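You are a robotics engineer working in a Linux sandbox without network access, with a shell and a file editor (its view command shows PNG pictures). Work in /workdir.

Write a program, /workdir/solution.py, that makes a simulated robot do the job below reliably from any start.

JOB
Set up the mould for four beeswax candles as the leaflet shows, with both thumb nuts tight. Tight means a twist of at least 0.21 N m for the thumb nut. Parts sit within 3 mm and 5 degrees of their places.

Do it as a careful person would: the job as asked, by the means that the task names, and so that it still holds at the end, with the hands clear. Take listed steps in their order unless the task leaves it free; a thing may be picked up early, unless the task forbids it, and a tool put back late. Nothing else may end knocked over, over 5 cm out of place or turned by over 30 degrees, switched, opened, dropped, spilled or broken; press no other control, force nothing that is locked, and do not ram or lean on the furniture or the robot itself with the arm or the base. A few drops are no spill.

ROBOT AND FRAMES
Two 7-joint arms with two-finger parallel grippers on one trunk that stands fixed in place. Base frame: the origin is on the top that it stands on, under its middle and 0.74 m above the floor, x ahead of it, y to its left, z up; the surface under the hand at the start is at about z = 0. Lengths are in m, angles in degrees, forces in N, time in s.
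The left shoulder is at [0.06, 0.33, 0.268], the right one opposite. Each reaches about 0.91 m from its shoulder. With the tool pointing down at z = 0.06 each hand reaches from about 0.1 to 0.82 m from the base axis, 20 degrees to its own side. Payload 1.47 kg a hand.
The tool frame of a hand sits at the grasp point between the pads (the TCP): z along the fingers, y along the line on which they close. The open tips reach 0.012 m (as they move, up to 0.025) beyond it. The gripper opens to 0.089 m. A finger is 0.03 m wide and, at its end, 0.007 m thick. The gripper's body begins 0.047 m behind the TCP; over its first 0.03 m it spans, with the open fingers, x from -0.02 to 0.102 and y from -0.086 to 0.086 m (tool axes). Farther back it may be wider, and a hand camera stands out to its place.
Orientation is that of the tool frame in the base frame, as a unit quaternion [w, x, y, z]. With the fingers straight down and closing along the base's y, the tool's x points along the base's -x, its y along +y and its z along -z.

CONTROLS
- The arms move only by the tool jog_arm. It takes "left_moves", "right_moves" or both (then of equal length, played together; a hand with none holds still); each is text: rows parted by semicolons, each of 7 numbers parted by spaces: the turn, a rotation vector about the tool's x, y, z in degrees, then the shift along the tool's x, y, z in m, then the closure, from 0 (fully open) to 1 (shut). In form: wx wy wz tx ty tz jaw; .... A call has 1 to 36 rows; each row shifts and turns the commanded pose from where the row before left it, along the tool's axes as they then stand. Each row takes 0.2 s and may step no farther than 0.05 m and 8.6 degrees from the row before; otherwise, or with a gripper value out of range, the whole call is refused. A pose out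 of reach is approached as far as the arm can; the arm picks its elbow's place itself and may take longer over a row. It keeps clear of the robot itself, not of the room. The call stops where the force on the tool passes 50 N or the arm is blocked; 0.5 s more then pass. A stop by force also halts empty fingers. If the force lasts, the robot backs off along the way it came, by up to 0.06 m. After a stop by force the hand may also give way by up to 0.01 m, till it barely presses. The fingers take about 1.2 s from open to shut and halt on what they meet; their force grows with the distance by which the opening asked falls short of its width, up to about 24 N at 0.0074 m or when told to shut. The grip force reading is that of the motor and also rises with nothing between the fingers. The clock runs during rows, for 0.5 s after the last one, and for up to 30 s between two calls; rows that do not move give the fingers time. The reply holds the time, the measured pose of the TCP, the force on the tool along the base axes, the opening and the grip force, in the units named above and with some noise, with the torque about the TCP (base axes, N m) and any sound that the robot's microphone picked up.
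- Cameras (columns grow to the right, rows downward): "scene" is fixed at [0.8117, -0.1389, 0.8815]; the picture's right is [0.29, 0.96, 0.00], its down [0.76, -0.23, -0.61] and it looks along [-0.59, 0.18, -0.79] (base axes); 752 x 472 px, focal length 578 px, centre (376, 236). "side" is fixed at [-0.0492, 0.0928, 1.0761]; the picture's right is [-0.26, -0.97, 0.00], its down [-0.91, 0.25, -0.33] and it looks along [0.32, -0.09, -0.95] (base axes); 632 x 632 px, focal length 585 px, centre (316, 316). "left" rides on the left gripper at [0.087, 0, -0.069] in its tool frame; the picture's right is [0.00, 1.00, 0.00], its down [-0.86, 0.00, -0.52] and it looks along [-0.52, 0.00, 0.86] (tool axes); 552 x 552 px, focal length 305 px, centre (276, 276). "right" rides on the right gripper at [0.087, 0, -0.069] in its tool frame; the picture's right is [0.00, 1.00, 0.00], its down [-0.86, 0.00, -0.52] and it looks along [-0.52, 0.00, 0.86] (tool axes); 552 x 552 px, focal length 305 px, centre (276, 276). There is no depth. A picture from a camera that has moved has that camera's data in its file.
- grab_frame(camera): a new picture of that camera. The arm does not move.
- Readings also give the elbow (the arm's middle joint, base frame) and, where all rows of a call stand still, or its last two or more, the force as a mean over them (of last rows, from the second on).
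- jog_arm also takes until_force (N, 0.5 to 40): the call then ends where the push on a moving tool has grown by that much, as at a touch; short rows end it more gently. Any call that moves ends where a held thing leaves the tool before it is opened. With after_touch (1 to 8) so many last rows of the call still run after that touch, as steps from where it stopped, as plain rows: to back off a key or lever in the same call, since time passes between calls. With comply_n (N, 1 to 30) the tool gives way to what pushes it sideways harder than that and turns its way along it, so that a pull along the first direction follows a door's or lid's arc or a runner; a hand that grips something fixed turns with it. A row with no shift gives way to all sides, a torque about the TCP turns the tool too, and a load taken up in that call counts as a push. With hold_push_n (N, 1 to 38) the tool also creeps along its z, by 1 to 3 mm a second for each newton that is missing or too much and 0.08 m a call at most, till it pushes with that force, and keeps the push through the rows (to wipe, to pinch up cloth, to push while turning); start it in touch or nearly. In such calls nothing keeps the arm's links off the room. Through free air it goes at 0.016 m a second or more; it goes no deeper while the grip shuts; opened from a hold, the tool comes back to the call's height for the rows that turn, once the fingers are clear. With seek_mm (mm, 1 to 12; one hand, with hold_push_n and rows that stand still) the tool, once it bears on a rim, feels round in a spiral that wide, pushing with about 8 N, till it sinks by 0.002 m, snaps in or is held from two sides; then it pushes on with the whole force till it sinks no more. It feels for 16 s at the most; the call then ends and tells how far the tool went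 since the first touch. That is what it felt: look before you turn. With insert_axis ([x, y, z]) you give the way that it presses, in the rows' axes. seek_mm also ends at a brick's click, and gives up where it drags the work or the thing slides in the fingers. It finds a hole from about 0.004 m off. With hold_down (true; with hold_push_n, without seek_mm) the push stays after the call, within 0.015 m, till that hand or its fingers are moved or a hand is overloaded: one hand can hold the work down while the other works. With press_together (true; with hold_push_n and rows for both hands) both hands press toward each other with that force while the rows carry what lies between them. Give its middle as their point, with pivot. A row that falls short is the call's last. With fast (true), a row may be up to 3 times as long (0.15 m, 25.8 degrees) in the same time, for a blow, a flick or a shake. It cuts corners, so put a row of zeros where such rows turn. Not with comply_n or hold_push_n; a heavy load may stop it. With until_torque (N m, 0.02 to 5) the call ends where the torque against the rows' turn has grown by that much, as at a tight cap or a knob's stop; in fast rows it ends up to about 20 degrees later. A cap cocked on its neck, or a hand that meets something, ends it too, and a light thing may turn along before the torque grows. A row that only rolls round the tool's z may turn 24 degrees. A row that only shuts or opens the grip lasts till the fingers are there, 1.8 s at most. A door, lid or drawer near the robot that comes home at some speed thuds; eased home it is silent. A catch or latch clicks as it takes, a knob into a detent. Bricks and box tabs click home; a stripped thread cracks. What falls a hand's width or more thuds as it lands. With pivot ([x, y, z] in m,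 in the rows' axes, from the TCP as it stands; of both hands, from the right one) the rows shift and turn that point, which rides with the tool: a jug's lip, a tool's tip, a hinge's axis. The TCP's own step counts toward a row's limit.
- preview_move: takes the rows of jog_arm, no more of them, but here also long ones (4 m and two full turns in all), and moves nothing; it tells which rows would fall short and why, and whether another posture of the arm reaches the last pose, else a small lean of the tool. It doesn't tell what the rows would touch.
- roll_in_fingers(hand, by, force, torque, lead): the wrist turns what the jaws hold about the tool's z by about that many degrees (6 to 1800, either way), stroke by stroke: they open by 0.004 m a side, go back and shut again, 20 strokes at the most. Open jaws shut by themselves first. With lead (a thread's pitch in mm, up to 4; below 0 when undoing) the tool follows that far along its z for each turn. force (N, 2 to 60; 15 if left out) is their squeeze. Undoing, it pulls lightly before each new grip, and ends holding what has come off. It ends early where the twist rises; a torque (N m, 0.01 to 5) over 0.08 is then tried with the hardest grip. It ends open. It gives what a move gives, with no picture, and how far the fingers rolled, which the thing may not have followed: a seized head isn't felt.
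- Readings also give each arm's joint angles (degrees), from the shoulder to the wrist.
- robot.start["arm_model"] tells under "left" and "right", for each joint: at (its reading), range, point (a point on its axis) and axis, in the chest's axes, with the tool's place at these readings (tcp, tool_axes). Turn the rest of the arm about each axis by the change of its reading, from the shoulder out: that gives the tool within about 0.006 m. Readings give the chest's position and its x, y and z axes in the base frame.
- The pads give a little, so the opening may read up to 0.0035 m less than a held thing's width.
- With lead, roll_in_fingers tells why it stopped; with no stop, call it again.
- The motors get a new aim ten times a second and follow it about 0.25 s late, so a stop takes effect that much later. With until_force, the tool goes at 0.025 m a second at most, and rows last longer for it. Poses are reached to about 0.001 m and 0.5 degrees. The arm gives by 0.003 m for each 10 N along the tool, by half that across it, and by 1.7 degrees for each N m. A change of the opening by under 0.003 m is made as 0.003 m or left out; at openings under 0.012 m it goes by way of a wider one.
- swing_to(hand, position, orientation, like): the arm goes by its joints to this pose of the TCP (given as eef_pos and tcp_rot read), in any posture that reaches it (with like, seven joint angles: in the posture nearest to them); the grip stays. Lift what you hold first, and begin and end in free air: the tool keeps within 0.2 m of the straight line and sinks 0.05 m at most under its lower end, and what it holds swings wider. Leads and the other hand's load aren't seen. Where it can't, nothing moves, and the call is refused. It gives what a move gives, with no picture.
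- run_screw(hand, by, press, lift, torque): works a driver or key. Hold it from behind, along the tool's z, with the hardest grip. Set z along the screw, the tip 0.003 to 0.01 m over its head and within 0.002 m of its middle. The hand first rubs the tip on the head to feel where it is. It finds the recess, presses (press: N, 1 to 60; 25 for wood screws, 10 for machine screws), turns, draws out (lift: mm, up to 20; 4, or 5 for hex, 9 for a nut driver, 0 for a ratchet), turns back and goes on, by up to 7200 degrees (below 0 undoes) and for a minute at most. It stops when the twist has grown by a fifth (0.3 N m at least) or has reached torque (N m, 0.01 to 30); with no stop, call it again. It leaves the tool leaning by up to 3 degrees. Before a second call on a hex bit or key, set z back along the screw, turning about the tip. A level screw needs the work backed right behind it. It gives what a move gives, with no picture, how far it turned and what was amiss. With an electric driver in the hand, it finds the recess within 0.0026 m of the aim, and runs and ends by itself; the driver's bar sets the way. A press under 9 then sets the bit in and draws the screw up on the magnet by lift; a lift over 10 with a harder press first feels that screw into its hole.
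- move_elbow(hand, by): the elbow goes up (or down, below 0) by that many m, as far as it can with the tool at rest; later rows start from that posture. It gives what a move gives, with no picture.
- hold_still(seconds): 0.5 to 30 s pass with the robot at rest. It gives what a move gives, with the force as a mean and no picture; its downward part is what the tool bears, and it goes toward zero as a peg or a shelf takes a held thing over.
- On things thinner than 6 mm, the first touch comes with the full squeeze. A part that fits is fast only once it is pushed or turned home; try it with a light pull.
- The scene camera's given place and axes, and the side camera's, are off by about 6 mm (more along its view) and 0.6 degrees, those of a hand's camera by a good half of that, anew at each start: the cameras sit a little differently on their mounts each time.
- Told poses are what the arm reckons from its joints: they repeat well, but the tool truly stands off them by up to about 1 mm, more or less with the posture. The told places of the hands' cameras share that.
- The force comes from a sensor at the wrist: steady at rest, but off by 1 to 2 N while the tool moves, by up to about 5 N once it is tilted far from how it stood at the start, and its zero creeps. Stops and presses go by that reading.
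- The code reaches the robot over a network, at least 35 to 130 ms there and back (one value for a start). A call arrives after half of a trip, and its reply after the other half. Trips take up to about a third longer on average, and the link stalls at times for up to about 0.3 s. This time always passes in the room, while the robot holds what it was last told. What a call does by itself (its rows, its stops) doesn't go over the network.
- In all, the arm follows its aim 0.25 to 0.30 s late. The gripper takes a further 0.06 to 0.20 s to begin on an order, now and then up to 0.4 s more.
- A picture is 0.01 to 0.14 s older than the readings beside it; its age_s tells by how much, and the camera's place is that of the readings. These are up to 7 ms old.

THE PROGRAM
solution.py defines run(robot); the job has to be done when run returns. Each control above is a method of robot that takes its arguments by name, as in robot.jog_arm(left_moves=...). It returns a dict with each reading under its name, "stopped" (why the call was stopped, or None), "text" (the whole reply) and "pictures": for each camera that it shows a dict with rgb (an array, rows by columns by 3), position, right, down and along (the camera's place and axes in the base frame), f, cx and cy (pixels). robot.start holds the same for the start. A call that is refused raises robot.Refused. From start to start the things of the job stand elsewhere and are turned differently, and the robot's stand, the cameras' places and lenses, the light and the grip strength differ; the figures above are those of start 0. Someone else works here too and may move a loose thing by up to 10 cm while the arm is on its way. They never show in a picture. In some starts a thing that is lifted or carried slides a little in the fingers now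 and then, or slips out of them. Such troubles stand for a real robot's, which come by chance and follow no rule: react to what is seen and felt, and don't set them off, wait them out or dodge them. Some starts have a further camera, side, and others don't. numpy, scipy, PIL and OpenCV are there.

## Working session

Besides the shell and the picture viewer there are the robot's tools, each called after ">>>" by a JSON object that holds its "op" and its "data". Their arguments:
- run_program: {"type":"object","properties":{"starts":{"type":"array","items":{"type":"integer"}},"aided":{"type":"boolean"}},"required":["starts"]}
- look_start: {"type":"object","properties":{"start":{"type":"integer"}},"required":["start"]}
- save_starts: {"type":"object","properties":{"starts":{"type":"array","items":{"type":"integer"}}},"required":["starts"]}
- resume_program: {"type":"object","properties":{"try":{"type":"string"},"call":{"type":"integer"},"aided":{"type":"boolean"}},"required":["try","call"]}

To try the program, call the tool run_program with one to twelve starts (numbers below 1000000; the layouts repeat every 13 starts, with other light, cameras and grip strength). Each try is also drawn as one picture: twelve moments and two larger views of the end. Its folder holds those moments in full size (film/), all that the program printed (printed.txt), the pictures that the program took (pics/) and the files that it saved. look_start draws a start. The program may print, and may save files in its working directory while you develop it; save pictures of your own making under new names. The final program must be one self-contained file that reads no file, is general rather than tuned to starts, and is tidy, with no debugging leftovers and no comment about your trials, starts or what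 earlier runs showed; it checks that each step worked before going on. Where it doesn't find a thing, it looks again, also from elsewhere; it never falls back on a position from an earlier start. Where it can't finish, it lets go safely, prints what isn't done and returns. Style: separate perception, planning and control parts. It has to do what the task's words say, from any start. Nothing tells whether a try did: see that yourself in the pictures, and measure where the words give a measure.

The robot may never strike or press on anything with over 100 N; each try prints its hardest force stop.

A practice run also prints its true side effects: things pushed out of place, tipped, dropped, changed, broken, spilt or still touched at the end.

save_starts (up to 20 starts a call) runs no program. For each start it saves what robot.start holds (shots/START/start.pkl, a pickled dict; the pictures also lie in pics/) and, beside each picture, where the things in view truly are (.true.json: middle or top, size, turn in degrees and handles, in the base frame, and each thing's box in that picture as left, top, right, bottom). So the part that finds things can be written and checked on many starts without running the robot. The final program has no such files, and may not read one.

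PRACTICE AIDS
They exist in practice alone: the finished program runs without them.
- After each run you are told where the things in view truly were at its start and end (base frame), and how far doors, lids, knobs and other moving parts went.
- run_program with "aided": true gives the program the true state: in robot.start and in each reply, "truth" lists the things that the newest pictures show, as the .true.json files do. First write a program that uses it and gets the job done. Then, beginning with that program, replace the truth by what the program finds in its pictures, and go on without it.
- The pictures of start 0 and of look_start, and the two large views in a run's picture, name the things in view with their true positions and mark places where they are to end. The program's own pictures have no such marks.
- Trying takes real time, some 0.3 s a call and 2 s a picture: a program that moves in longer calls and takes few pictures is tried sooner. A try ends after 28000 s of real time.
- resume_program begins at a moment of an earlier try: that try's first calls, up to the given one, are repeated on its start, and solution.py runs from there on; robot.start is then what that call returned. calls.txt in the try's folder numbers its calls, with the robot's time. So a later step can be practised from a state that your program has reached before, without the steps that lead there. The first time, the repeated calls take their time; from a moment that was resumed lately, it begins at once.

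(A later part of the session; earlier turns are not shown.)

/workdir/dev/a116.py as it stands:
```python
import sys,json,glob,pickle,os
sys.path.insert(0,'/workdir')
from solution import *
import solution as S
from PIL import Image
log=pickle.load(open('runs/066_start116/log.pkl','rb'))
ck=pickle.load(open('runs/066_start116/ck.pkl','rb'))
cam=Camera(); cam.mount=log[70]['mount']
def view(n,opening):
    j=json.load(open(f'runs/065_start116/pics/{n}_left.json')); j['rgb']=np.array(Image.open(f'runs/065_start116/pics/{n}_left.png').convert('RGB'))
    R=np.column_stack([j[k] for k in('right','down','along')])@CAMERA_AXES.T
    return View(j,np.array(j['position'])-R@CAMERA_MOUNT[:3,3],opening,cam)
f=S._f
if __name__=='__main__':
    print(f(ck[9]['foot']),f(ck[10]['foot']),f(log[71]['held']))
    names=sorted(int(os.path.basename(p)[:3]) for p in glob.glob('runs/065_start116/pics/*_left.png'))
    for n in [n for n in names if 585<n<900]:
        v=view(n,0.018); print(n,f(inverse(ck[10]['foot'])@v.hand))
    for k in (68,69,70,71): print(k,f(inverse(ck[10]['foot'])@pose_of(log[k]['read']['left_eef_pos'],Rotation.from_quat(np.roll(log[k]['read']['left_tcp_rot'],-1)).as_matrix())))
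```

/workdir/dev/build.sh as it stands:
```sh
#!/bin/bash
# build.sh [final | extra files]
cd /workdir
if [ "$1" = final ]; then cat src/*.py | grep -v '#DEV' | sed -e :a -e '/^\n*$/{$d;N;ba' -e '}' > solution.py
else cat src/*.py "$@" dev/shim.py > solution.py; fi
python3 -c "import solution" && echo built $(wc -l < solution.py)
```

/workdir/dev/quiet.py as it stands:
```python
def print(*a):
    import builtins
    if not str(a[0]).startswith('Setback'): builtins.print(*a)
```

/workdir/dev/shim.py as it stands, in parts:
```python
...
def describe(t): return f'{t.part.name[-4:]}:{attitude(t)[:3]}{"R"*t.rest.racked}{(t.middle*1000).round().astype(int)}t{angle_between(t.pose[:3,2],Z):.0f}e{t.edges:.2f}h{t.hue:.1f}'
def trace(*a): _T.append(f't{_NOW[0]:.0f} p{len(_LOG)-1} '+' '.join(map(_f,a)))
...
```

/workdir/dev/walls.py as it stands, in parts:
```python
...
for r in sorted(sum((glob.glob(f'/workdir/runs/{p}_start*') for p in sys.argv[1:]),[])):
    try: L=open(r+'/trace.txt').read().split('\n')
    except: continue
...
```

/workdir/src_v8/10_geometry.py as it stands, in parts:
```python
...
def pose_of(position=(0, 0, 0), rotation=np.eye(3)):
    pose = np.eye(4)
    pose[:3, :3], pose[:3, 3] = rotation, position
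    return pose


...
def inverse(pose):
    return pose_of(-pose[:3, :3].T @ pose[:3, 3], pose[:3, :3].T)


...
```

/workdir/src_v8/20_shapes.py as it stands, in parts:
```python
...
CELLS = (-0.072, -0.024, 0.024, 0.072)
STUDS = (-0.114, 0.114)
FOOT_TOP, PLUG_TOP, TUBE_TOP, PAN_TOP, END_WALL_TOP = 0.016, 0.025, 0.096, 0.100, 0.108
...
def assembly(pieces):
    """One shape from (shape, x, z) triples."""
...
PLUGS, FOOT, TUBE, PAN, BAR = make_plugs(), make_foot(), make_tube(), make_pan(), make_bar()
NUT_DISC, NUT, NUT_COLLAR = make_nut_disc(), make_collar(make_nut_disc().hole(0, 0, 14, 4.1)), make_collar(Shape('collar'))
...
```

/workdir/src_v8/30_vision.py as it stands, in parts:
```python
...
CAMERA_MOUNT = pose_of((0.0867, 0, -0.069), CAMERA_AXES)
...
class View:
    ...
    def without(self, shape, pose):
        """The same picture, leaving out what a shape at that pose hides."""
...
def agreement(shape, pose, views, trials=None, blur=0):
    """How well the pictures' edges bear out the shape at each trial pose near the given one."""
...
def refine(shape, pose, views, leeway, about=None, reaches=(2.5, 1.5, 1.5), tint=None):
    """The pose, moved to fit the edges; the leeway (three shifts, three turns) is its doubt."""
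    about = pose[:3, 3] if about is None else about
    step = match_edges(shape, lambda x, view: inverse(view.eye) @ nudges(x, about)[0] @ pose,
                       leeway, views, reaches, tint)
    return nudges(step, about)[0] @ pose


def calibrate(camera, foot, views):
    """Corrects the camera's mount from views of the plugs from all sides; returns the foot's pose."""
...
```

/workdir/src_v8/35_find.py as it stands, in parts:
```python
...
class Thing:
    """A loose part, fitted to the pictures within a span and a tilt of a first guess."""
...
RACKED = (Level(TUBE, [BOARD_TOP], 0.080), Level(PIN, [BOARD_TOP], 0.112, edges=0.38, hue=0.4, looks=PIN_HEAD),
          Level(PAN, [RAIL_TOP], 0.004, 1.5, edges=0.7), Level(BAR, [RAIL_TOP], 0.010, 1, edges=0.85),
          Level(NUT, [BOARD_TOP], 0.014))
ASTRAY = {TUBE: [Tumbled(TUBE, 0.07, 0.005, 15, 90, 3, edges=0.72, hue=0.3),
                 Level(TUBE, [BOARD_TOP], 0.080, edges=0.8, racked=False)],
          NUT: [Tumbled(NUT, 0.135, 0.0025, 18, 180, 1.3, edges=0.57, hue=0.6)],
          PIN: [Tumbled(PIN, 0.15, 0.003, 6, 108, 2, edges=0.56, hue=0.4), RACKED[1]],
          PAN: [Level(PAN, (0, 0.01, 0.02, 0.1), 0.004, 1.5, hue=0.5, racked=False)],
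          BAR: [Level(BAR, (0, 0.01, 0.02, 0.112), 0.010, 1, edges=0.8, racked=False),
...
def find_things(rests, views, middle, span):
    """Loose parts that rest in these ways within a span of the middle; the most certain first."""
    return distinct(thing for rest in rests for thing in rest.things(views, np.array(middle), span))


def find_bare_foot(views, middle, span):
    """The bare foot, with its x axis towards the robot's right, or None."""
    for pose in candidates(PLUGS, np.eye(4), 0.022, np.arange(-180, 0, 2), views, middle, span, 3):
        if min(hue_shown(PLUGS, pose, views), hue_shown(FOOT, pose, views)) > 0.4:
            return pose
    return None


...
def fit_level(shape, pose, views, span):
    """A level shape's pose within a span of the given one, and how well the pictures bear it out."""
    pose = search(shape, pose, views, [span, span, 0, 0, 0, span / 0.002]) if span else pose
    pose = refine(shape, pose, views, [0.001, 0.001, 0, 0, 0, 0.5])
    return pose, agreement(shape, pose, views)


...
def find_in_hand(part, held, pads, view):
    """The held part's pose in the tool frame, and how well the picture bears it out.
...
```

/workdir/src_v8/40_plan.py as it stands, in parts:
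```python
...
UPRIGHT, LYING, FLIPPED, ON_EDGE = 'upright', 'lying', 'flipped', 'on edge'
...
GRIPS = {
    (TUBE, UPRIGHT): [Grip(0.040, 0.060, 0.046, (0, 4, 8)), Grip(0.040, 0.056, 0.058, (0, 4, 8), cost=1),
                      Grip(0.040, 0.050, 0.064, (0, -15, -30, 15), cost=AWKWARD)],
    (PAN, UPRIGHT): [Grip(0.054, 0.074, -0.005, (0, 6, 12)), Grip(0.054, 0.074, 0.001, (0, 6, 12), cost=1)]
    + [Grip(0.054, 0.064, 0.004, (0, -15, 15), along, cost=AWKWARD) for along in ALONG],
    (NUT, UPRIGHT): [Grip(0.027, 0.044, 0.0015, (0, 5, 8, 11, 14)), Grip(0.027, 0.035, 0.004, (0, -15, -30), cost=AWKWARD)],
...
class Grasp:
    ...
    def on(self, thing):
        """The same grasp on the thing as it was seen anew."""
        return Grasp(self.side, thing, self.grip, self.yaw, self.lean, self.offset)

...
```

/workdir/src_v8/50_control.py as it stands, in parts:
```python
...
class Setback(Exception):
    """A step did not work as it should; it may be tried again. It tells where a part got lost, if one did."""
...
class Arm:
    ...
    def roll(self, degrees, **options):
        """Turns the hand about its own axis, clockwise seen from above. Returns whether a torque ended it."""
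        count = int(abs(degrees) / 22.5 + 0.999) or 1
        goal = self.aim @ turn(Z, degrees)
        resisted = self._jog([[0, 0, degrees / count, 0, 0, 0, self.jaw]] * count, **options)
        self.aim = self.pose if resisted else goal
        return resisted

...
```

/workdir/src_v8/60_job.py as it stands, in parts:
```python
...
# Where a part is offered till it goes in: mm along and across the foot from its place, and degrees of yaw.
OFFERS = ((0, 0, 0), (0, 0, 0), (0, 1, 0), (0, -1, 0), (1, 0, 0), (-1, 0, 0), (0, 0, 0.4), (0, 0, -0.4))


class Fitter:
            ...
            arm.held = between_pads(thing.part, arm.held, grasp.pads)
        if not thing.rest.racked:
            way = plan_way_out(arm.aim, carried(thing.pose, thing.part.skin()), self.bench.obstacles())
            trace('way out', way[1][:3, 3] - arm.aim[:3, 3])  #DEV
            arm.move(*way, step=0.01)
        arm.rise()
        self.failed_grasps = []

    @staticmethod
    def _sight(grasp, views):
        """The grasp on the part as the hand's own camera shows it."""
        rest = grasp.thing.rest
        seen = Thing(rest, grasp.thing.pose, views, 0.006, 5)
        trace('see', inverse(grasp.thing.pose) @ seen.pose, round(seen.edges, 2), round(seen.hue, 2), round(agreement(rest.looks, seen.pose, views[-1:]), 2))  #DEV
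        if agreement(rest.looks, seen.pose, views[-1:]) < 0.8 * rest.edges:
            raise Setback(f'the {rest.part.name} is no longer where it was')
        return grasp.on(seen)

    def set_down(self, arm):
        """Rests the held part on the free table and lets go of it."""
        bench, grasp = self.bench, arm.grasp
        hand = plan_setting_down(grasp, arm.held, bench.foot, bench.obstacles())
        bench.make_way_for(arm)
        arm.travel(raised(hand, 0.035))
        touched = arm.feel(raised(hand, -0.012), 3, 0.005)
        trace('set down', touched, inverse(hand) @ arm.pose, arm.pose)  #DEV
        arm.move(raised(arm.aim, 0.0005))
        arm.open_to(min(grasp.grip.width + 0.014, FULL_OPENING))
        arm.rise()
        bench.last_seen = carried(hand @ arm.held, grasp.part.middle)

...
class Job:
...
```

```bash
cd /workdir && cat > dev/a116b.py <<'E'
exec(open('dev/a116.py').read().split("if __name__")[0])
foot=ck[10]['foot']
r=log[69]['read']; h69=pose_of(r['left_eef_pos'],Rotation.from_quat(np.roll(r['left_tcp_rot'],-1)).as_matrix())
bar=h69@log[70]['held']; print('bar',f(bar))
rest=RACKED[3]
v590,v593=view(590,0.04),view(593,0.04)
print(GRIPS[BAR,UPRIGHT][0].__dict__)
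op=GRIPS[BAR,UPRIGHT][0].opening
v590,v593=view(590,op),view(593,op)
b0=[p for i,p in ck[9]['loose'] if i==3][0]; print('b0',f(inverse(bar)@b0))
t=Thing(rest,b0,[v590],0.006,5); print(f(inverse(bar)@t.pose),t.edges,agreement(BAR,t.pose,[v590]))
t2=Thing(rest,t.pose,[v590,v593],0.006,5); print(f(inverse(bar)@t2.pose),t2.edges,agreement(BAR,t2.pose,[v593]), agreement(BAR,bar,[v593]))
vs=[view(n,0.089) for n in (601,603,608)]
for th in find_things(ASTRAY[BAR],vs,bar[:3,3],(0.065,0.065))[:2]: print(S.describe(th),f(inverse(bar)@th.pose))
v613,v616=view(613,op),view(616,op)
t=Thing(ASTRAY[BAR][0],th.pose if 0 else bar,[v613,v616],0.006,5); print('616',f(inverse(bar)@t.pose),t.edges)
held=inverse(v616.hand)@t.pose; print('held',f(held))
for n in (621,624,629,634,639,644,646,652,671,674,875,878,883,888,890):
    v=view(n,0.018)
    h,s=find_in_hand(BAR,held,np.array([0,0,0.015]),v)
    ft,sc=fit_level(assembly([(FOOT,0,0),(PLUGS,0,0)]+[(TUBE,x,FOOT_TOP) for x in CELLS]+[(PAN,0,TUBE_TOP)]+[(NUT,x,PAN_TOP) for x in STUDS]),foot,[v.without(BAR,v.hand@h)],0.002)
    print(n,'dheld',f(inverse(held)@h),round(s,2),'bar/foot',f(inverse(foot)@v.hand@h),'foot',f(inverse(foot)@ft),round(sc,2))
E
python3 dev/a116b.py; sed -n '/^class Grip/,/^def plan_push/p' src/40_plan.py
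```

```text
bar <267.4 326.6 16.0|-0.1 -0.1 95.6>
{'width': 0.018, 'opening': 0.036, 'tips': -0.005, 'leans': (0, 6, 12), 'along': 0.0, 'yaws': (0, 180), 'cost': 0}
b0 <-0.7 1.9 0.0|0.1 0.0 -0.1>
<-1.5 -1.1 -0.0|0.1 -0.0 0.1> 1.2609857894186733 1.2609857894186733
<-1.4 -1.4 -0.0|0.1 0.0 -0.1> 0.9168106109800223 0.8472371556161858 -0.021938820937782405
 bar:upr[267 325  22]t1e1.25h1.0 <-2.0 0.3 0.7|1.5 -0.0 0.0>
 bar:on [263 341 116]t4e0.56h0.9 <14.6 3.0 94.7|3.9 -0.2 0.1>
616 <-2.7 -1.2 -1.1|-0.9 0.6 0.0> 0.9374633377533166
held <-0.9 0.3 30.3|176.6 0.4 -17.4>
621 dheld <1.8 -0.2 1.1|0.0 -0.9 0.1> 1.16 bar/foot <0.0 110.9 171.2|-0.7 4.2 -179.9> foot <1.0 -0.9 0.0|0.0 0.0 -0.3> 0.88
624 dheld <1.6 -0.2 1.0|0.0 -0.9 0.1> 1.06 bar/foot <1.3 0.0 138.2|-0.2 -3.4 179.6> foot <-1.2 0.7 0.0|0.0 0.0 -0.2> 0.87
629 dheld <1.5 -0.2 1.0|0.0 -0.9 0.1> 1.06 bar/foot <2.2 -0.2 137.7|-0.2 -3.4 179.6> foot <-0.6 0.5 0.0|0.0 0.0 -0.2> 0.77
634 dheld <1.5 -0.2 1.1|0.0 -0.9 0.1> 1.08 bar/foot <1.9 0.1 138.4|0.3 -4.0 179.6> foot <-1.8 0.5 0.0|0.0 0.0 -0.3> 0.74
639 dheld <1.6 -0.2 1.1|0.0 -0.9 0.1> 1.06 bar/foot <2.8 1.1 138.8|0.3 -3.9 179.6> foot <-0.4 0.7 0.0|0.0 0.0 -0.3> 0.88
644 dheld <1.6 -0.2 1.1|0.1 -1.0 0.1> 1.1 bar/foot <2.2 0.6 137.9|-0.3 -3.5 179.6> foot <-1.9 0.6 0.0|0.0 0.0 -0.5> 0.8
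646 dheld <1.5 -0.2 1.1|0.1 -1.0 0.1> 1.1 bar/foot <4.3 0.2 137.8|0.4 -3.9 179.1> foot <-0.4 0.2 0.0|0.0 0.0 -0.6> 0.83
652 dheld <1.6 -0.2 1.2|0.0 -0.9 0.1> 1.08 bar/foot <3.0 -0.2 137.8|0.3 -3.9 179.8> foot <-1.3 0.5 0.0|0.0 0.0 -0.2> 0.75
671 dheld <1.6 -0.3 1.2|0.1 -0.7 0.0> 1.18 bar/foot <0.7 110.3 170.5|0.3 3.3 -179.9> foot <1.0 -0.8 0.0|0.0 0.0 -0.3> 0.88
674 dheld <1.6 -0.2 1.2|0.0 -0.7 0.0> 1.08 bar/foot <1.4 0.5 137.5|-0.4 -3.4 179.7> foot <-1.5 0.6 0.0|0.0 0.0 -0.2> 0.74
875 dheld <1.8 -0.3 2.1|0.0 -1.1 -0.1> 1.15 bar/foot <3.9 110.1 171.2|-0.2 -3.2 179.8> foot <1.1 -0.6 0.0|0.0 0.0 -0.3> 0.9
878 dheld <1.8 -0.3 2.1|0.0 -1.1 -0.1> 1.07 bar/foot <0.9 -0.2 137.7|-0.1 -3.3 179.8> foot <-1.2 0.4 0.0|0.0 0.0 -0.2> 0.77
883 dheld <1.9 -0.3 2.2|0.0 -1.2 -0.1> 1.07 bar/foot <1.8 -0.3 138.7|0.1 -3.3 179.8> foot <-0.6 0.6 0.0|0.0 0.0 -0.2> 0.76
888 dheld <1.8 -0.3 2.2|0.0 -1.2 -0.1> 1.08 bar/foot <2.7 1.0 138.5|-0.4 -4.0 179.8> foot <-1.9 0.7 0.0|0.0 0.0 -0.6> 0.85
890 dheld <1.8 -0.3 2.2|0.0 -1.2 -0.1> 1.07 bar/foot <0.3 0.9 138.3|0.1 -3.4 179.7> foot <1.7 0.6 0.0|0.0 0.0 -0.3> 0.84
class Grip:
    """One way to take a part.

    It has the part's width there, the opening for it, the finger tips' height over the part's underside,
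    and the leans to try. It lies so far along a long or a lying part, at these yaws from its length.
    Only grips of a low cost leave the hand room to seat the part.
    """

    def __init__(self, width, opening, tips, leans, along=0.0, yaws=(0, 180), cost=0):
        self.width, self.opening, self.tips, self.leans = width, opening, tips, leans
        self.along, self.yaws, self.cost = along, yaws, cost


UPRIGHT, LYING, FLIPPED, ON_EDGE = 'upright', 'lying', 'flipped', 'on edge'
ANY_LEAN, ENDWISE, ALONG = (0, 12, -15, -30, -45), (90, -90), (0, 0.03, -0.03, 0.06, -0.06, 0.085, -0.085)
AWKWARD = 4
GRIPS = {
    (TUBE, UPRIGHT): [Grip(0.040, 0.060, 0.046, (0, 4, 8)), Grip(0.040, 0.056, 0.058, (0, 4, 8), cost=1),
                      Grip(0.040, 0.050, 0.064, (0, -15, -30, 15), cost=AWKWARD)],
    (PAN, UPRIGHT): [Grip(0.054, 0.074, -0.005, (0, 6, 12)), Grip(0.054, 0.074, 0.001, (0, 6, 12), cost=1)]
    + [Grip(0.054, 0.064, 0.004, (0, -15, 15), along, cost=AWKWARD) for along in ALONG],
    (NUT, UPRIGHT): [Grip(0.027, 0.044, 0.0015, (0, 5, 8, 11, 14)), Grip(0.027, 0.035, 0.004, (0, -15, -30), cost=AWKWARD)],
    (BAR, UPRIGHT): [Grip(0.018, 0.036, -0.005, (0, 6, 12)), Grip(0.018, 0.036, 0.001, (0, 6, 12), cost=1)]
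    + [Grip(0.018, 0.028, 0.002, (0, -15, 15), along, cost=AWKWARD) for along in ALONG],
    (BAR, ON_EDGE): [Grip(0.010, 0.024, 0.0115, (0, -15, 15), along) for along in ALONG[:5]],
    (PIN, UPRIGHT): [Grip(0.015, 0.032, 0.092, (0, 4, 8))],
    (TUBE, LYING): [Grip(0.040, opening, 0.006, (25, 20) + ANY_LEAN, along, cost=cost)
                    for opening, along, cost in ((0.058, 0.05, 0), (0.05, 0.04, 1), (0.05, 0.065, 1), (0.05, 0.015, 2))]
    + [Grip(0.040, 0.05, 0.014, ANY_LEAN, 0.04, cost=2), Grip(0.080, 0.089, 0.006, ANY_LEAN, 0.04, ENDWISE, 2)],
    (PIN, LYING): [Grip(0.015, 0.028, 0.002, leans, along, yaws) for leans, along, yaws in (
        ((24, 20), 0.099, (0,)), ((-24, -35), 0.099, (180,)), ((0, 12, -12), 0.105, (0, 180)),
        ((-24, -35), 0.112, (0,)), ((24,), 0.112, (180,)))]
    + [Grip(0.004, 0.016, tips, (0,), along, cost=2) for tips, along in ((0.003, 0.07), (0.0045, 0.045))],
    (NUT, LYING): [Grip(0.027, 0.039, 0.006, (24, 20) + ANY_LEAN, 0.013), Grip(0.027, 0.034, 0.009, ANY_LEAN, 0.009, cost=3)]
    + [Grip(0.014, 0.024, tips, ANY_LEAN, 0.007, ENDWISE, cost) for tips, cost in ((0.004, 2), (0.016, 3))],
    (NUT, FLIPPED): [Grip(0.027, 0.039, 0.001, (20,) + ANY_LEAN), Grip(0.014, 0.024, 0.0105, (0,), cost=3)]}
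RADII = {TUBE: 0.020, PIN: 0.0074, NUT: 0.013}
LEAST_RIGHTING_LEAN = 20


def attitude(thing):
    if thing.rest.looks is BAR_ON_EDGE:
        return ON_EDGE
    rise = thing.pose[2, 2]
    return LYING if abs(rise) < 0.7 else UPRIGHT if rise > 0 or thing.part is not NUT else FLIPPED


class Grasp:
    """A grip on a thing by one arm, at a yaw and a lean, with the thing that far off the pads' middle."""

    def __init__(self, side, thing, grip, yaw, lean, offset):
        self.side, self.thing, self.grip, self.yaw, self.lean, self.offset = side, thing, grip, yaw, lean, offset
        self.part, self.attitude = thing.part, attitude(thing)
        self.frame = self._frame()
        tips = max(grip.tips, min(grip.tips, 0.001) + FINGER_HALF_WIDTH * np.sin(np.radians(abs(lean))))
        self.hand = (self.frame @ turn(Z, yaw * (self.attitude == LYING)) @ hand_down((offset, 0, tips), 0, lean)
                     @ shift(z=-finger_reach(grip.width)))

    def _frame(self):
        """Under the gripped spot with z upwards; a lying part's top points along -x."""
        pose, axis = self.thing.pose, self.thing.pose[:3, 2]
        if self.attitude == LYING:
            up = unit(Z - axis[2] * axis)
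            under = carried(pose, self.grip.along * Z) - RADII[self.part] * up
            return pose_of(under, np.column_stack([-axis, np.cross(axis, up), up]))
        up = axis * np.sign(axis[2])
        yaw = self.yaw + (heading(pose) if self.part in (PAN, BAR) else 0)
        under = self.thing.middle - self.part.middle[2] * up + self.grip.along * pose[:3, 0]
        return shift(*under) @ turn(unit(np.cross(Z, up)), angle_between(Z, up)) @ turn(Z, yaw)

    def on(self, thing):
        """The same grasp on the thing as it was seen anew."""
        return Grasp(self.side, thing, self.grip, self.yaw, self.lean, self.offset)

    @property
    def pads(self):
        """The middle of the pads' hold, in the tool frame."""
        return (finger_reach(self.grip.width) - 0.011) * Z

    @property
    def rights(self):
        """Whether leaning the hand back gives a tipped part a quarter turn towards upright."""
        return (self.side == 'left' and self.lean >= LEAST_RIGHTING_LEAN and not self.offset
                and (self.attitude == FLIPPED or self.attitude == LYING and self.yaw == 0))

    @property
    def can_seat(self):
        handy = self.attitude == UPRIGHT and self.grip.cost < AWKWARD and not self.offset
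        return handy or self.part is PIN and self.rights


def grasp_options(thing, side, kinematics):
    """All grasps of one arm on the thing, each with its cost."""
    pointing = attitude(thing) != LYING and thing.part not in (PAN, BAR)
    liked = kinematics.bearing(thing.pose) + 180 if pointing and thing.part is not PIN else -90 * kinematics.mirror
    for grip in GRIPS.get((thing.part, attitude(thing)), ()):
        offsets = (0, 0.009, -0.009) if thing.part in RADII and not thing.rest.racked else (0,)
        for yaw, lean, offset in product(liked + np.arange(0, 360, 15) if pointing else grip.yaws, grip.leans, offsets):
            grasp = Grasp(side, thing, grip, yaw, lean, offset)
            cost = (grip.cost + 2 * AWKWARD * bool(offset) + abs(wrapped(hand_yaw(grasp.hand) - liked)) / 90
                    + 10 * kinematics.radius(grasp.hand))
            if grasp.attitude == UPRIGHT:
                yield cost + abs(lean) / 8 + abs(grip.along) / 0.02, grasp
            else:
                yield cost + (-lean / 8 if grasp.rights else 8 + abs(lean) / 20), grasp


def is_spent(hand, failed):
    """Whether this hand pose has failed before, or several others that put the finger tips at the same spots."""
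    alike = [other for other in failed if abs(hand[:3, 1] @ other[:3, 1]) > 0.978
             and distance(hand @ shift(z=0.02), other @ shift(z=0.02)) < 0.008]
    return len(alike) > 1 or any(np.linalg.norm(rotation_from(hand, other)) < 12 for other in alike)


def plan_grasp(thing, arms, obstacles, failed):
    """The best grasp on the thing that is unlike the failed hand poses, or None; arms maps sides to kinematics."""
    things = [thing]
    if thing.part is TUBE and attitude(thing) == LYING:
        things.append(copy.copy(thing))
        things[1].pose = thing.pose @ turn(Y, 180, TUBE.middle)
    underside = carried(thing.pose, thing.part.corners())[:, 2].min()
    ground = [(GROUND, shift(z=BOARD_TOP if thing.rest.racked else max(underside - 0.001, 0) * (underside > 0.004)))]
    options = [option for side in arms for thing in things for option in grasp_options(thing, side, arms[side])]
    best, least = None, np.inf
    for cost, grasp in sorted(options, key=lambda option: option[0]):
        hand, kinematics = grasp.hand, arms[grasp.side]
        if cost >= least or not kinematics.has_room(hand) or kinematics.radius(hand) > 0.62 or is_spent(hand, failed):
            continue
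        gap = clearance(hand, grasp.grip.opening, obstacles)
        cost += max(0, 0.006 - gap) / 0.001
        if (gap > 0.001 and cost < least and clearance(hand, grasp.grip.width, ground) > -0.001
                and all(kinematics.posture(raised(hand, rise))[1] for rise in (0.05, 0))):
            best, least = grasp, cost
    return best


def plan_way_out(hand, body, obstacles):
    """Hand poses that take a part from under whatever hangs over it; body is the part's points in the base frame."""
    def merit(aside):
        way = np.vstack([np.linspace(0.006 * Z, 0.006 * Z + aside, 6), np.linspace(aside + 0.012 * Z, aside + 0.1 * Z, 15)])
        gap = nearest((body + way[:, None]).reshape(-1, 3), obstacles)
        if aside.any():
            gap = min(gap, *(clearance(shift(*part * aside) @ raised(hand, 0.006), 0.04, obstacles) for part in (0.5, 1)))
        return min(gap, 0.0005) - 0.02 * np.linalg.norm(aside)

    asides = [0 * X] + [carried(turn(Z, yaw), far * X) for far in (0.015, 0.03, 0.045) for yaw in range(0, 360, 30)]
    return raised(hand, 0.006), shift(*max(asides, key=merit)) @ raised(hand, 0.006)


def plan_push(grasp, obstacles, last_push):
```

```bash
cd /workdir && cat > dev/a116c.py <<'E'
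exec(open('dev/a116.py').read().split("if __name__")[0])
names=sorted(os.path.basename(p)[:3] for p in glob.glob('runs/065_start116/pics/*_left.png'))
print(names[:10])
m66=cam.mount; cam.mount=CAMERA_MOUNT
vs=[view(n,0.089) for n in names[1:9]]
foot=find_bare_foot(vs[:1],(0.27,0),(0.2,0.22)); foot=calibrate(cam,foot,vs[1:6]); print(f(foot),f(inverse(m66)@cam.mount),f(inverse(CAMERA_MOUNT)@cam.mount))
b=[t for t in find_things(RACKED[3:4],vs[6:8],(0.29,0.28),(0.2,0.24))][0]; print(S.describe(b),f(b.pose))
v590,v593=view(590,0.036),view(593,0.036)
t=Thing(b.rest,b.pose,[v590],0.006,5); print(f(t.pose),t.edges)
t2=Thing(b.rest,t.pose,[v590,v593],0.006,5); print(f(t2.pose),[agreement(BAR,t2.pose,[v]) for v in (v590,v593)])
t3=Thing(b.rest,t.pose,[v593],0.006,5); print(f(t3.pose),[agreement(BAR,t3.pose,[v]) for v in (v590,v593)])
for v in (v590,v593):
    p=refine(BAR,t3.pose if v is v593 else t.pose,[v],[0.002,0.002,0.002,2,2,2]); print(f(p),agreement(BAR,p,[v]))
E
python3 dev/a116c.py; for n in 590 593; do grep -o '"age_s.*' runs/065_start116/pics/${n}_left.json; done; sed -n '/^class Arm/,$p' src/50_control.py
```

```text
['000', '016', '019', '021', '023', '026', '028', '031', '033', '162']
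<214.3 20.5 0.0|0.0 0.0 -85.5> <0.5 -0.3 0.7|-0.0 -0.1 -0.0> <2.9 1.1 7.2|-0.4 -0.5 -0.1>
 bar:uprR[266 325  21]t0e1.07h1.0 <266.2 325.1 16.0|0.0 0.0 95.5>
<268.7 325.8 16.0|0.0 0.0 95.6> 1.2746220062614355
<268.8 325.8 16.0|0.0 0.0 95.6> [np.float64(1.2681367936069523), np.float64(0.3842411603752914)]
<269.5 326.3 16.0|0.0 0.0 95.6> [np.float64(0.5578529187022463), np.float64(1.125262341070758)]
<268.7 325.6 15.8|0.1 0.3 95.6> 1.2838342873305275
<269.5 326.1 15.7|-0.2 0.2 95.7> 1.1251113891699351
"age_s": 0.044}
"age_s": 0.024}
class Arm:
    """Moves one arm. Rows are steps from the commanded pose, which is kept as the aim.

    While it holds a part, grasp tells how that was taken and held is its pose in the tool frame.
    """

    def __init__(self, robot, side):
        self.robot, self.side, self.mirror = robot, side, MIRROR[side]
        self.reply = robot.start
        self.kinematics, self.camera = Kinematics(robot.start, side), Camera()
        self.aim, self.jaw, self.last_opening = self.pose, 0.0, FULL_OPENING
        self.grasp = self.held = None

    def _reading(self, name):
        return np.array(self.reply[f'{self.side}_{name}'], float)

    @property
    def pose(self):
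        return pose_of(self._reading('eef_pos'), Rotation.from_quat(np.roll(self._reading('tcp_rot'), -1)).as_matrix())

    @property
    def opening(self):
        return float(self._reading('grip_width'))

    @property
    def twist(self):
        """The torque that resists a clockwise turn, seen from above."""
        return self._reading('ft_torque')[2]

    def look(self):
        picture = self.robot.grab_frame(camera=self.side)['pictures'][self.side]
        keep(self, picture)  #DEV
        return View(picture, self._reading('eef_pos'), self.opening, self.camera)

    def _call(self, control, **arguments):
        """Runs a control. Returns whether it ended early in a way that its arguments asked for."""
        try:
            self.reply = getattr(self.robot, control)(**arguments)
        except self.robot.Refused as refusal:
            raise OutOfReach(f'the {self.side} arm refused a move: {refusal}') from None
        stopped = self.reply['stopped'] or ''
        heard(self, control, arguments)  #DEV
        if stopped:
            self.aim = self.pose
        if self.grasp and ('left the tool' in stopped or self.opening < self.grasp.grip.width - 0.006):
            name, self.grasp, self.aim = self.grasp.part.name, None, self.pose
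            raise Setback(f'the {name} slipped out of the fingers', self.pose[:3, 3])
        if stopped and 'asked' not in stopped and 'seek_mm' not in arguments:
            raise Setback(f'the {self.side} arm was stopped: {stopped}')
        return bool(stopped)

    def _rows(self, poses, step):
        rows, start = [], self.aim
        for goal in poses:
            rotation = rotation_from(start, goal)
            count = int(max(distance(start, goal) / step, np.linalg.norm(rotation) / 8, 1) + 0.999)
            stride = (goal[:3, 3] - start[:3, 3]) / count
            for k in range(count):
                axes = start[:3, :3] @ Rotation.from_rotvec(np.radians(rotation) * k / count).as_matrix()
                rows.append([*rotation / count, *stride @ axes, self.jaw])
            start = goal
        return rows

    def _still(self, count):
        return [[0] * 6 + [self.jaw]] * count

    def _jog(self, rows, **options):
        text = '; '.join(' '.join(f'{value:.6f}' for value in row) for row in rows)
        return self._call('jog_arm', **{f'{self.side}_moves': text}, **options)

    def move(self, *poses, step=0.04, settle=False, **options):
        """Goes straight through the poses. Returns whether an asked-for touch ended the move."""
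        rows = self._rows(poses, step) + self._still(2 * settle)
        for first in range(0, len(rows), ROWS_PER_CALL):
            if self._jog(rows[first:first + ROWS_PER_CALL], **options):
                return True
        self.aim = poses[-1]
        miss = distance(self.pose, self.aim)
        if miss > 0.0013 or np.linalg.norm(rotation_from(self.pose, self.aim)) > 0.7:
            trace('miss', ((self.pose - self.aim)[:3, 3] / MM).round(1), rotation_from(self.pose, self.aim).round(1))  #DEV
            self.aim = self.pose
        if miss > 0.006:
            raise OutOfReach(f'the {self.side} arm fell short of a pose')
        return False

    def allow_for_lag(self):
        """Takes the held part's measured place as the one aimed at, so that the next move makes up the difference."""
        aimed, reached = (self.aim @ self.held)[:3, 3], (self.pose @ self.held)[:3, 3]
        self.aim = shift(*reached) @ turn(Z, hand_yaw(self.pose) - hand_yaw(self.aim)) @ shift(*-aimed) @ self.aim

    def feel(self, pose, force, step=0.004):
        """Goes slowly towards the pose. Returns whether something was touched."""
        return self.move(pose, step=step, until_force=force)

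    def swing(self, pose, joints):
        orientation = np.roll(Rotation.from_matrix(pose[:3, :3]).as_quat(), 1)
        self._call('swing_to', hand=self.side, position=pose[:3, 3].tolist(),
                   orientation=orientation.tolist(), like=[float(angle) for angle in joints])
        self.aim = pose

    def flip_wrist(self):
        for joints in FLIP_PATH:
            self.swing(self.kinematics.forward(joints)[0], joints)

    def above_all(self, hand):
        """The pose, raised till the fingers and what they hold clear all the work."""
        points = hand_points(self.opening)
        if self.grasp:
            points = np.vstack([points, carried(self.held, self.grasp.part.corners())])
        return raised(hand, max(0, CLEAR_HEIGHT - carried(hand, points)[:, 2].min()))

    def _top(self, hand):
        """A pose over this one from which the arm can swing freely, with the joint angles for it."""
        for pose in (hand, hand_down(hand[:3, 3], hand_yaw(hand))):
            top = self.kinematics.swing_point(self.above_all(pose))
            joints, reached = self.kinematics.posture(top)
            if reached:
                break
        return top, joints

    def rise(self):
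        """Goes to where the arm can swing freely, setting off as steeply as its own base allows.

        A grip that has failed is opened first.
        """
        if self.jaw == 1 and not self.grasp:
            self.open_to(self.last_opening)
        top, _ = self._top(self.aim)
        if distance(top, self.aim) < 0.002:
            return
        for outward in (0, 0.25, 0.6, 1):
            ahead = (top - self.aim)[:3, 3]
            try:
                self.move(shift(*outward * ahead[:2], min(0.03, ahead[2])) @ self.aim, top)
                return
            except OutOfReach:
                if outward == 1:
                    raise

    def travel(self, hand):
        """Goes over the top of all the work to the pose."""
        self.rise()
        top, joints = self._top(hand)
        try:
            self.swing(top, joints)
        except OutOfReach:
            for yaw in (hand_yaw(self.aim), hand_yaw(top)):
                detour = hand_down((0.38, 0.2 * self.mirror, 0.3), yaw)
                trace('DETOUR', detour)  #DEV
                self.swing(detour, self.kinematics.posture(detour)[0])
            self.swing(top, joints)
        if not np.allclose(top, hand, atol=1e-4):
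            self.move(hand, settle=True)

    def open_to(self, opening):
        self.grasp, self.jaw, self.last_opening = None, 1 - opening / FULL_OPENING, opening
        self._jog(self._still(1))

    def shut(self):
        self.jaw = 1.0
        self._jog(self._still(1))

    def resting_twist(self):
        """The mean of a few readings of the twist, with the hand at rest."""
        twists = []
        for _ in range(3):
            self._jog(self._still(1))
            twists.append(self.twist)
        return np.mean(twists)

    def roll(self, degrees, **options):
        """Turns the hand about its own axis, clockwise seen from above. Returns whether a torque ended it."""
        count = int(abs(degrees) / 22.5 + 0.999) or 1
        goal = self.aim @ turn(Z, degrees)
        resisted = self._jog([[0, 0, degrees / count, 0, 0, 0, self.jaw]] * count, **options)
        self.aim = self.pose if resisted else goal
        return resisted

    def seek_hole(self, force, radius):
        """Presses down and feels round till the held part sinks in."""
        self._jog(self._still(3), hold_push_n=force, seek_mm=radius / MM, insert_axis=(-self.aim[2, :3]).tolist())
        self.aim = self.pose
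```

```bash
cd /workdir && python3 - <<'E'
exec(open('/workdir/dev/edit.py').read())
import inspect; print(open('/workdir/dev/edit.py').read())
E
python3 - <<'E'
p='/workdir/src/60_job.py'; s=open(p).read()
a=s.index('    @staticmethod\n    def _sight('); b=s.index('    def set_down(')
s=s[:a]+'''    @staticmethod
    def _sight(grasp, views):
        """The grasp on the part as the hand's own camera shows it. Where pictures disagree, the newest one counts."""
        rest = grasp.thing.rest
        for first in range(len(views)):
            seen = Thing(rest, grasp.thing.pose, views[first:], 0.006, 5)
            trace('see', inverse(grasp.thing.pose) @ seen.pose, round(seen.edges, 2), round(seen.hue, 2), round(agreement(rest.looks, seen.pose, views[-1:]), 2), 'ALONE' * first)  #DEV
            if agreement(rest.looks, seen.pose, views[-1:]) >= 0.8 * rest.edges:
                return grasp.on(seen)
        raise Setback(f'the {rest.part.name} is no longer where it was')

'''+s[b:]
old='OFFERS = ((0, 0, 0), (0, 0, 0), (0, 1, 0), (0, -1, 0), (1, 0, 0), (-1, 0, 0), (0, 0, 0.4), (0, 0, -0.4))\n'
assert old in s
s=s.replace(old,'''OFFERS = ((0, 0, 0), (0, 0, 0), (0, 1, 0), (0, -1, 0), (1, 0, 0), (-1, 0, 0), (0, 0, 0.4), (0, 0, -0.4),
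          (1.5, 1, 0), (-1.5, -1, 0), (1.5, -1, 0), (-1.5, 1, 0), (2.5, 0, 0), (-2.5, 0, 0), (0, 2, 0), (0, -2, 0))
''')
open(p,'w').write(s)
E
python3 dev/ck.py 066_start116 9
cat > dev/f.py <<'E'
for _g in GRIPS[BAR, UPRIGHT][:2]: _g.leans=(12,)
STOP_AFTER=6
_r0=Job.check
E
sed -i '/_r0/d' dev/f.py; dev/build.sh dev/quiet.py dev/state.py dev/f.py; grep -c "entry True" runs/06[4]_*/trace.txt runs/05[78]_*/trace.txt | tr '\n' ' ' | sed 's/runs\///g; s/\/trace.txt//g; s/_start/_/g'
```

```text
def sub(f,a,b,n=1):
    f='/workdir/src/'+f+'.py'; s=open(f).read(); assert s.count(a)>=1,(f,a); open(f,'w').write(s.replace(a,b,n))
def between(f,a,z,b):
    f='/workdir/src/'+f+'.py'; s=open(f).read(); i=s.index(a); k=s.index(z,i); open(f,'w').write(s[:i]+b+s[k:])

800.4 [0, 1, 2, 3, 4, 5, 6] 3
614 800.4 s jog_arm

built 2042
064_100:2 064_101:2 064_102:1 064_103:1 064_104:2 064_105:1 064_106:0 064_107:1 064_98:1 064_99:2 057_78:1 057_79:3 057_80:2 057_81:6 057_82:1 057_83:0 057_84:0 057_85:0 057_86:4 057_87:5 058_88:1 058_89:5 058_90:1 058_91:1 058_92:2 058_93:5 058_94:2 058_95:13 058_96:2 058_97:3 
```

```bash
cd /workdir && for f in runs/064_*/trace.txt runs/05[78]_*/trace.txt; do awk '/ took /{p=$4" "$5} /entry True/{c[p]++} END{for(k in c) printf "%s=%d ",k,c[k]; print ""}' $f; done | tr '\n' ';'
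```

```text
thumb nut=2 ;wick bar=1 thumb nut=1 ;thumb nut=1 ;thumb nut=1 ;thumb nut=2 ;thumb nut=1 ;;thumb nut=1 ;pouring pan=1 ;wick bar=1 thumb nut=1 ;thumb nut=1 ;pouring pan=1 wick bar=1 thumb nut=1 ;thumb nut=2 ;pouring pan=2 wick bar=4 ;thumb nut=1 ;;;;pouring pan=1 wick bar=1 thumb nut=2 ;wick bar=3 thumb nut=2 ;thumb nut=1 ;pouring pan=4 thumb nut=1 ;thumb nut=1 ;thumb nut=1 ;pouring pan=1 thumb nut=1 ;wick bar=5 ;pouring pan=1 wick bar=1 ;pouring pan=11 thumb nut=2 ;pouring pan=1 thumb nut=1 ;wick pin=1 thumb nut=2 ;
```

>>> {"op": "resume_program", "data": {"try": "066_start116", "call": 614}}

```text
start 116: the program ran to its end; ended at 836 s after 29 calls; force stops 0; side effects: none; picture: runs/067_start116/film.png
truly, at the start (base frame, m): mould foot middle [0.215, 0.019, 0.063], turned -86.0 degrees; mould tube middle [0.208, -0.18, 0.048], turned -90.0 degrees; wick pin middle [0.358, -0.156, 0.065], turned -90.0 degrees; mould tube middle [0.208, -0.28, 0.048], turned -90.0 degrees; wick pin middle [0.358, -0.206, 0.065], turned -90.0 degrees; mould tube middle [0.288, -0.18, 0.048], turned -90.0 degrees; wick pin middle [0.357, -0.255, 0.065], turned -90.0 degrees; mould tube middle [0.288, -0.28, 0.048], turned -90.0 degrees; wick pin middle [0.357, -0.306, 0.065], turned -90.0 degrees; pouring pan middle [0.341, 0.332, 0.025], turned -85.0 degrees; wick bar middle [0.27, 0.325, 0.021], turned -85.0 degrees; thumb nut middle [0.205, 0.37, 0.015], turned -85.0 degrees; thumb nut middle [0.214, 0.27, 0.015], turned -85.0 degrees; mould leaflet middle [0.576, 0.018, 0.133], turned -82.0 degrees; mould tube board middle [0.273, -0.23, 0.027], turned -90.0 degrees; mould pan board middle [0.282, 0.326, 0.008], turned -85.0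 degrees
truly, at the end (base frame, m): mould foot middle [0.214, 0.02, 0.063], turned -85.0 degrees; mould tube middle [0.215, -0.004, 0.056], turned 139.0 degrees; wick pin middle [0.358, -0.156, 0.065], turned -90.0 degrees; mould tube middle [0.22, -0.052, 0.056], turned 167.0 degrees; wick pin middle [0.358, -0.206, 0.065], turned -90.0 degrees; mould tube middle [0.208, 0.091, 0.056], turned 152.0 degrees; wick pin middle [0.357, -0.255, 0.065], turned -90.0 degrees; mould tube middle [0.211, 0.044, 0.056], turned 172.0 degrees; wick pin middle [0.357, -0.306, 0.065], turned -90.0 degrees; pouring pan middle [0.213, 0.02, 0.104], turned -85.0 degrees; wick bar middle [0.213, 0.019, 0.119], turned -85.0 degrees; thumb nut middle [0.223, -0.094, 0.107], turned -143.0 degrees; thumb nut middle [0.204, 0.133, 0.107], turned -71.0 degrees; yellow t-shirt middle [0.287, -0.485, 0.033], its own corners (two of the hem, then the upper outer ends) [[0.29, -0.551, 0.002], [0.292, -0.495, 0.001], [0.385, -0.457, 0.001], [0.209, -0.543, 0.006]], the middle of its top edge [0.293, -0.403, 0.002], 20% lying open; mould pan board middle [0.282, 0.326, 0.008], turned -85.0 degrees; mould tube board middle [0.273, -0.23, 0.027], turned -90.0 degrees
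The mould is set up.
end t 835.6
```

```bash
cd /workdir && grep -E "plan|see|hold|mould|entry|seated" runs/067_start116/trace.txt | cut -c1-110 | head -24; echo; awk '/ took pouring/{s=1} /seated pouring/{s=0} s' runs/058_start95/trace.txt | grep -E "mould|entry|SETB|took" | cut -c1-90 | head -40
```

```text
t0 p-1 plan  bar:uprR[266 326  21]t0e1.00h1.0 [left 0.018 -0.005 0 180 12 0 False]
t808 p0 see <0.5 -2.1 0.0|0.0 0.0 0.0> 1.21 0.96 1.21 
t810 p1 see <0.3 -0.1 0.0|0.0 0.0 0.0> 1 0.95 0.84 
t816 p2 hold <-0.3 -0.2 -0.5|0.0 0.1 -0.1> 1.16
t816 p2 mould <0.1 -1.4 0.0|0.0 0.0 0.4> 0.86
t820 p3 hold <-0.1 0.0 -0.1|0.0 0.0 -0.0> 1.11
t820 p3 mould <-0.8 0.1 0.0|0.0 0.0 -0.1> 0.67
t823 p3 entry True <1.2 -0.1 -1.0|0.1 0.0 -0.0>
t824 p4 hold <0.1 0.0 0.0|0.0 -0.0 -0.0> 1.07
t824 p4 mould <-0.1 1.3 0.0|0.0 0.0 -0.1> 0.68
t828 p4 entry False <-0.3 0.2 -6.5|0.0 0.1 0.1>
t832 p5 seated wick bar <0.9 -1.2 -1.3|0.0 0.0 0.1> 1.16 0.99

t220 p37 took pouring pan left <333.4 318.6 33.3|126.9 127.6 0.0> 54 27.0
t224 p38 mould <0.8 0.3 0.0|0.0 0.0 1.0> 1.01
t227 p39 mould <0.3 -0.0 0.0|0.0 0.0 -0.3> 1.21
t231 p39 entry True <0.1 -0.1 -0.9|-0.1 0.1 0.1>
t232 p40 mould <-0.3 0.1 0.0|0.0 0.0 -0.0> 1.2
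t236 p40 entry True <-0.3 0.0 -1.1|-0.0 0.1 0.1>
t237 p41 mould <0.2 0.1 0.0|0.0 0.0 0.0> 1.2
t241 p41 entry True <-0.3 0.4 -1.5|0.3 -0.1 -0.3>
t243 p42 mould <-0.1 -0.2 0.0|0.0 0.0 -0.1> 1.23
t244 p43 mould <-0.0 -0.1 0.0|0.0 0.0 0.1> 1.22
t248 p43 entry True <-0.5 0.7 -1.3|-0.4 -0.3 0.1>
t250 p44 mould <0.1 0.0 0.0|0.0 0.0 -0.0> 1.2
t252 p45 mould <0.4 0.3 0.0|0.0 0.0 0.0> 1.19
t256 p45 entry False <0.2 -0.7 -6.0|0.2 0.2 -0.4>
t261 p46 mould <-0.3 -0.2 0.0|0.0 0.0 -0.0> 1.16
t263 p47 mould <-0.1 -0.0 0.0|0.0 0.0 -0.0> 1.2
t267 p47 entry True <0.1 -0.2 -0.5|0.0 0.1 0.1>
t268 p48 mould <0.1 0.2 0.0|0.0 0.0 0.0> 1.15
t272 p48 entry True <0.1 -0.4 -1.0|0.1 0.0 0.1>
t273 p49 mould <-0.0 -0.3 0.0|0.0 0.0 0.0> 1.21
t277 p49 entry True <-0.0 -0.8 -0.7|-0.3 0.2 -0.2>
t278 p49 SETBACK the pouring pan did not go in
t281 p50 mould <0.1 0.5 0.0|0.0 0.0 0.3> 1.01
t284 p51 mould <-0.2 -0.1 0.0|0.0 0.0 -0.3> 1.18
t288 p51 entry True <-0.2 -0.4 -1.1|-0.0 -0.2 -0.3>
t289 p52 mould <0.1 0.0 0.0|0.0 0.0 -0.0> 1.22
t293 p52 entry True <-0.5 0.2 -0.6|0.2 0.3 0.2>
t294 p53 mould <0.3 -0.3 0.0|0.0 0.0 0.0> 1.23
t298 p53 entry True <0.3 -0.1 -1.0|-0.0 -0.1 0.1>
t299 p54 mould <-0.4 0.2 0.0|0.0 0.0 -0.1> 1.22
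t303 p54 entry True <0.3 -0.5 -0.5|0.0 0.1 -0.3>
t304 p55 mould <0.1 -0.0 0.0|0.0 0.0 0.1> 1.21
t309 p55 entry False <-0.1 0.2 -5.7|-0.1 -0.3 0.0>
```

```bash
cd /workdir && cp -r src src_v9 && dev/build.sh final && cp solution.py final_v9.py && grep -cE "trace|keep\(|heard|checkpoint|open\(|pickle|#DEV|truth" solution.py; diff final_v8.py solution.py
```

```text
built 1938
0
1512c1512,1513
< OFFERS = ((0, 0, 0), (0, 0, 0), (0, 1, 0), (0, -1, 0), (1, 0, 0), (-1, 0, 0), (0, 0, 0.4), (0, 0, -0.4))
---
> OFFERS = ((0, 0, 0), (0, 0, 0), (0, 1, 0), (0, -1, 0), (1, 0, 0), (-1, 0, 0), (0, 0, 0.4), (0, 0, -0.4),
>           (1.5, 1, 0), (-1.5, -1, 0), (1.5, -1, 0), (-1.5, 1, 0), (2.5, 0, 0), (-2.5, 0, 0), (0, 2, 0), (0, -2, 0))
1609c1610
<         """The grasp on the part as the hand's own camera shows it."""
---
>         """The grasp on the part as the hand's own camera shows it. Where pictures disagree, the newest one counts."""
1611,1614c1612,1616
<         seen = Thing(rest, grasp.thing.pose, views, 0.006, 5)
<         if agreement(rest.looks, seen.pose, views[-1:]) < 0.8 * rest.edges:
<             raise Setback(f'the {rest.part.name} is no longer where it was')
<         return grasp.on(seen)
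---
>         for first in range(len(views)):
>             seen = Thing(rest, grasp.thing.pose, views[first:], 0.006, 5)
>             if agreement(rest.looks, seen.pose, views[-1:]) >= 0.8 * rest.edges:
>                 return grasp.on(seen)
>         raise Setback(f'the {rest.part.name} is no longer where it was')
```

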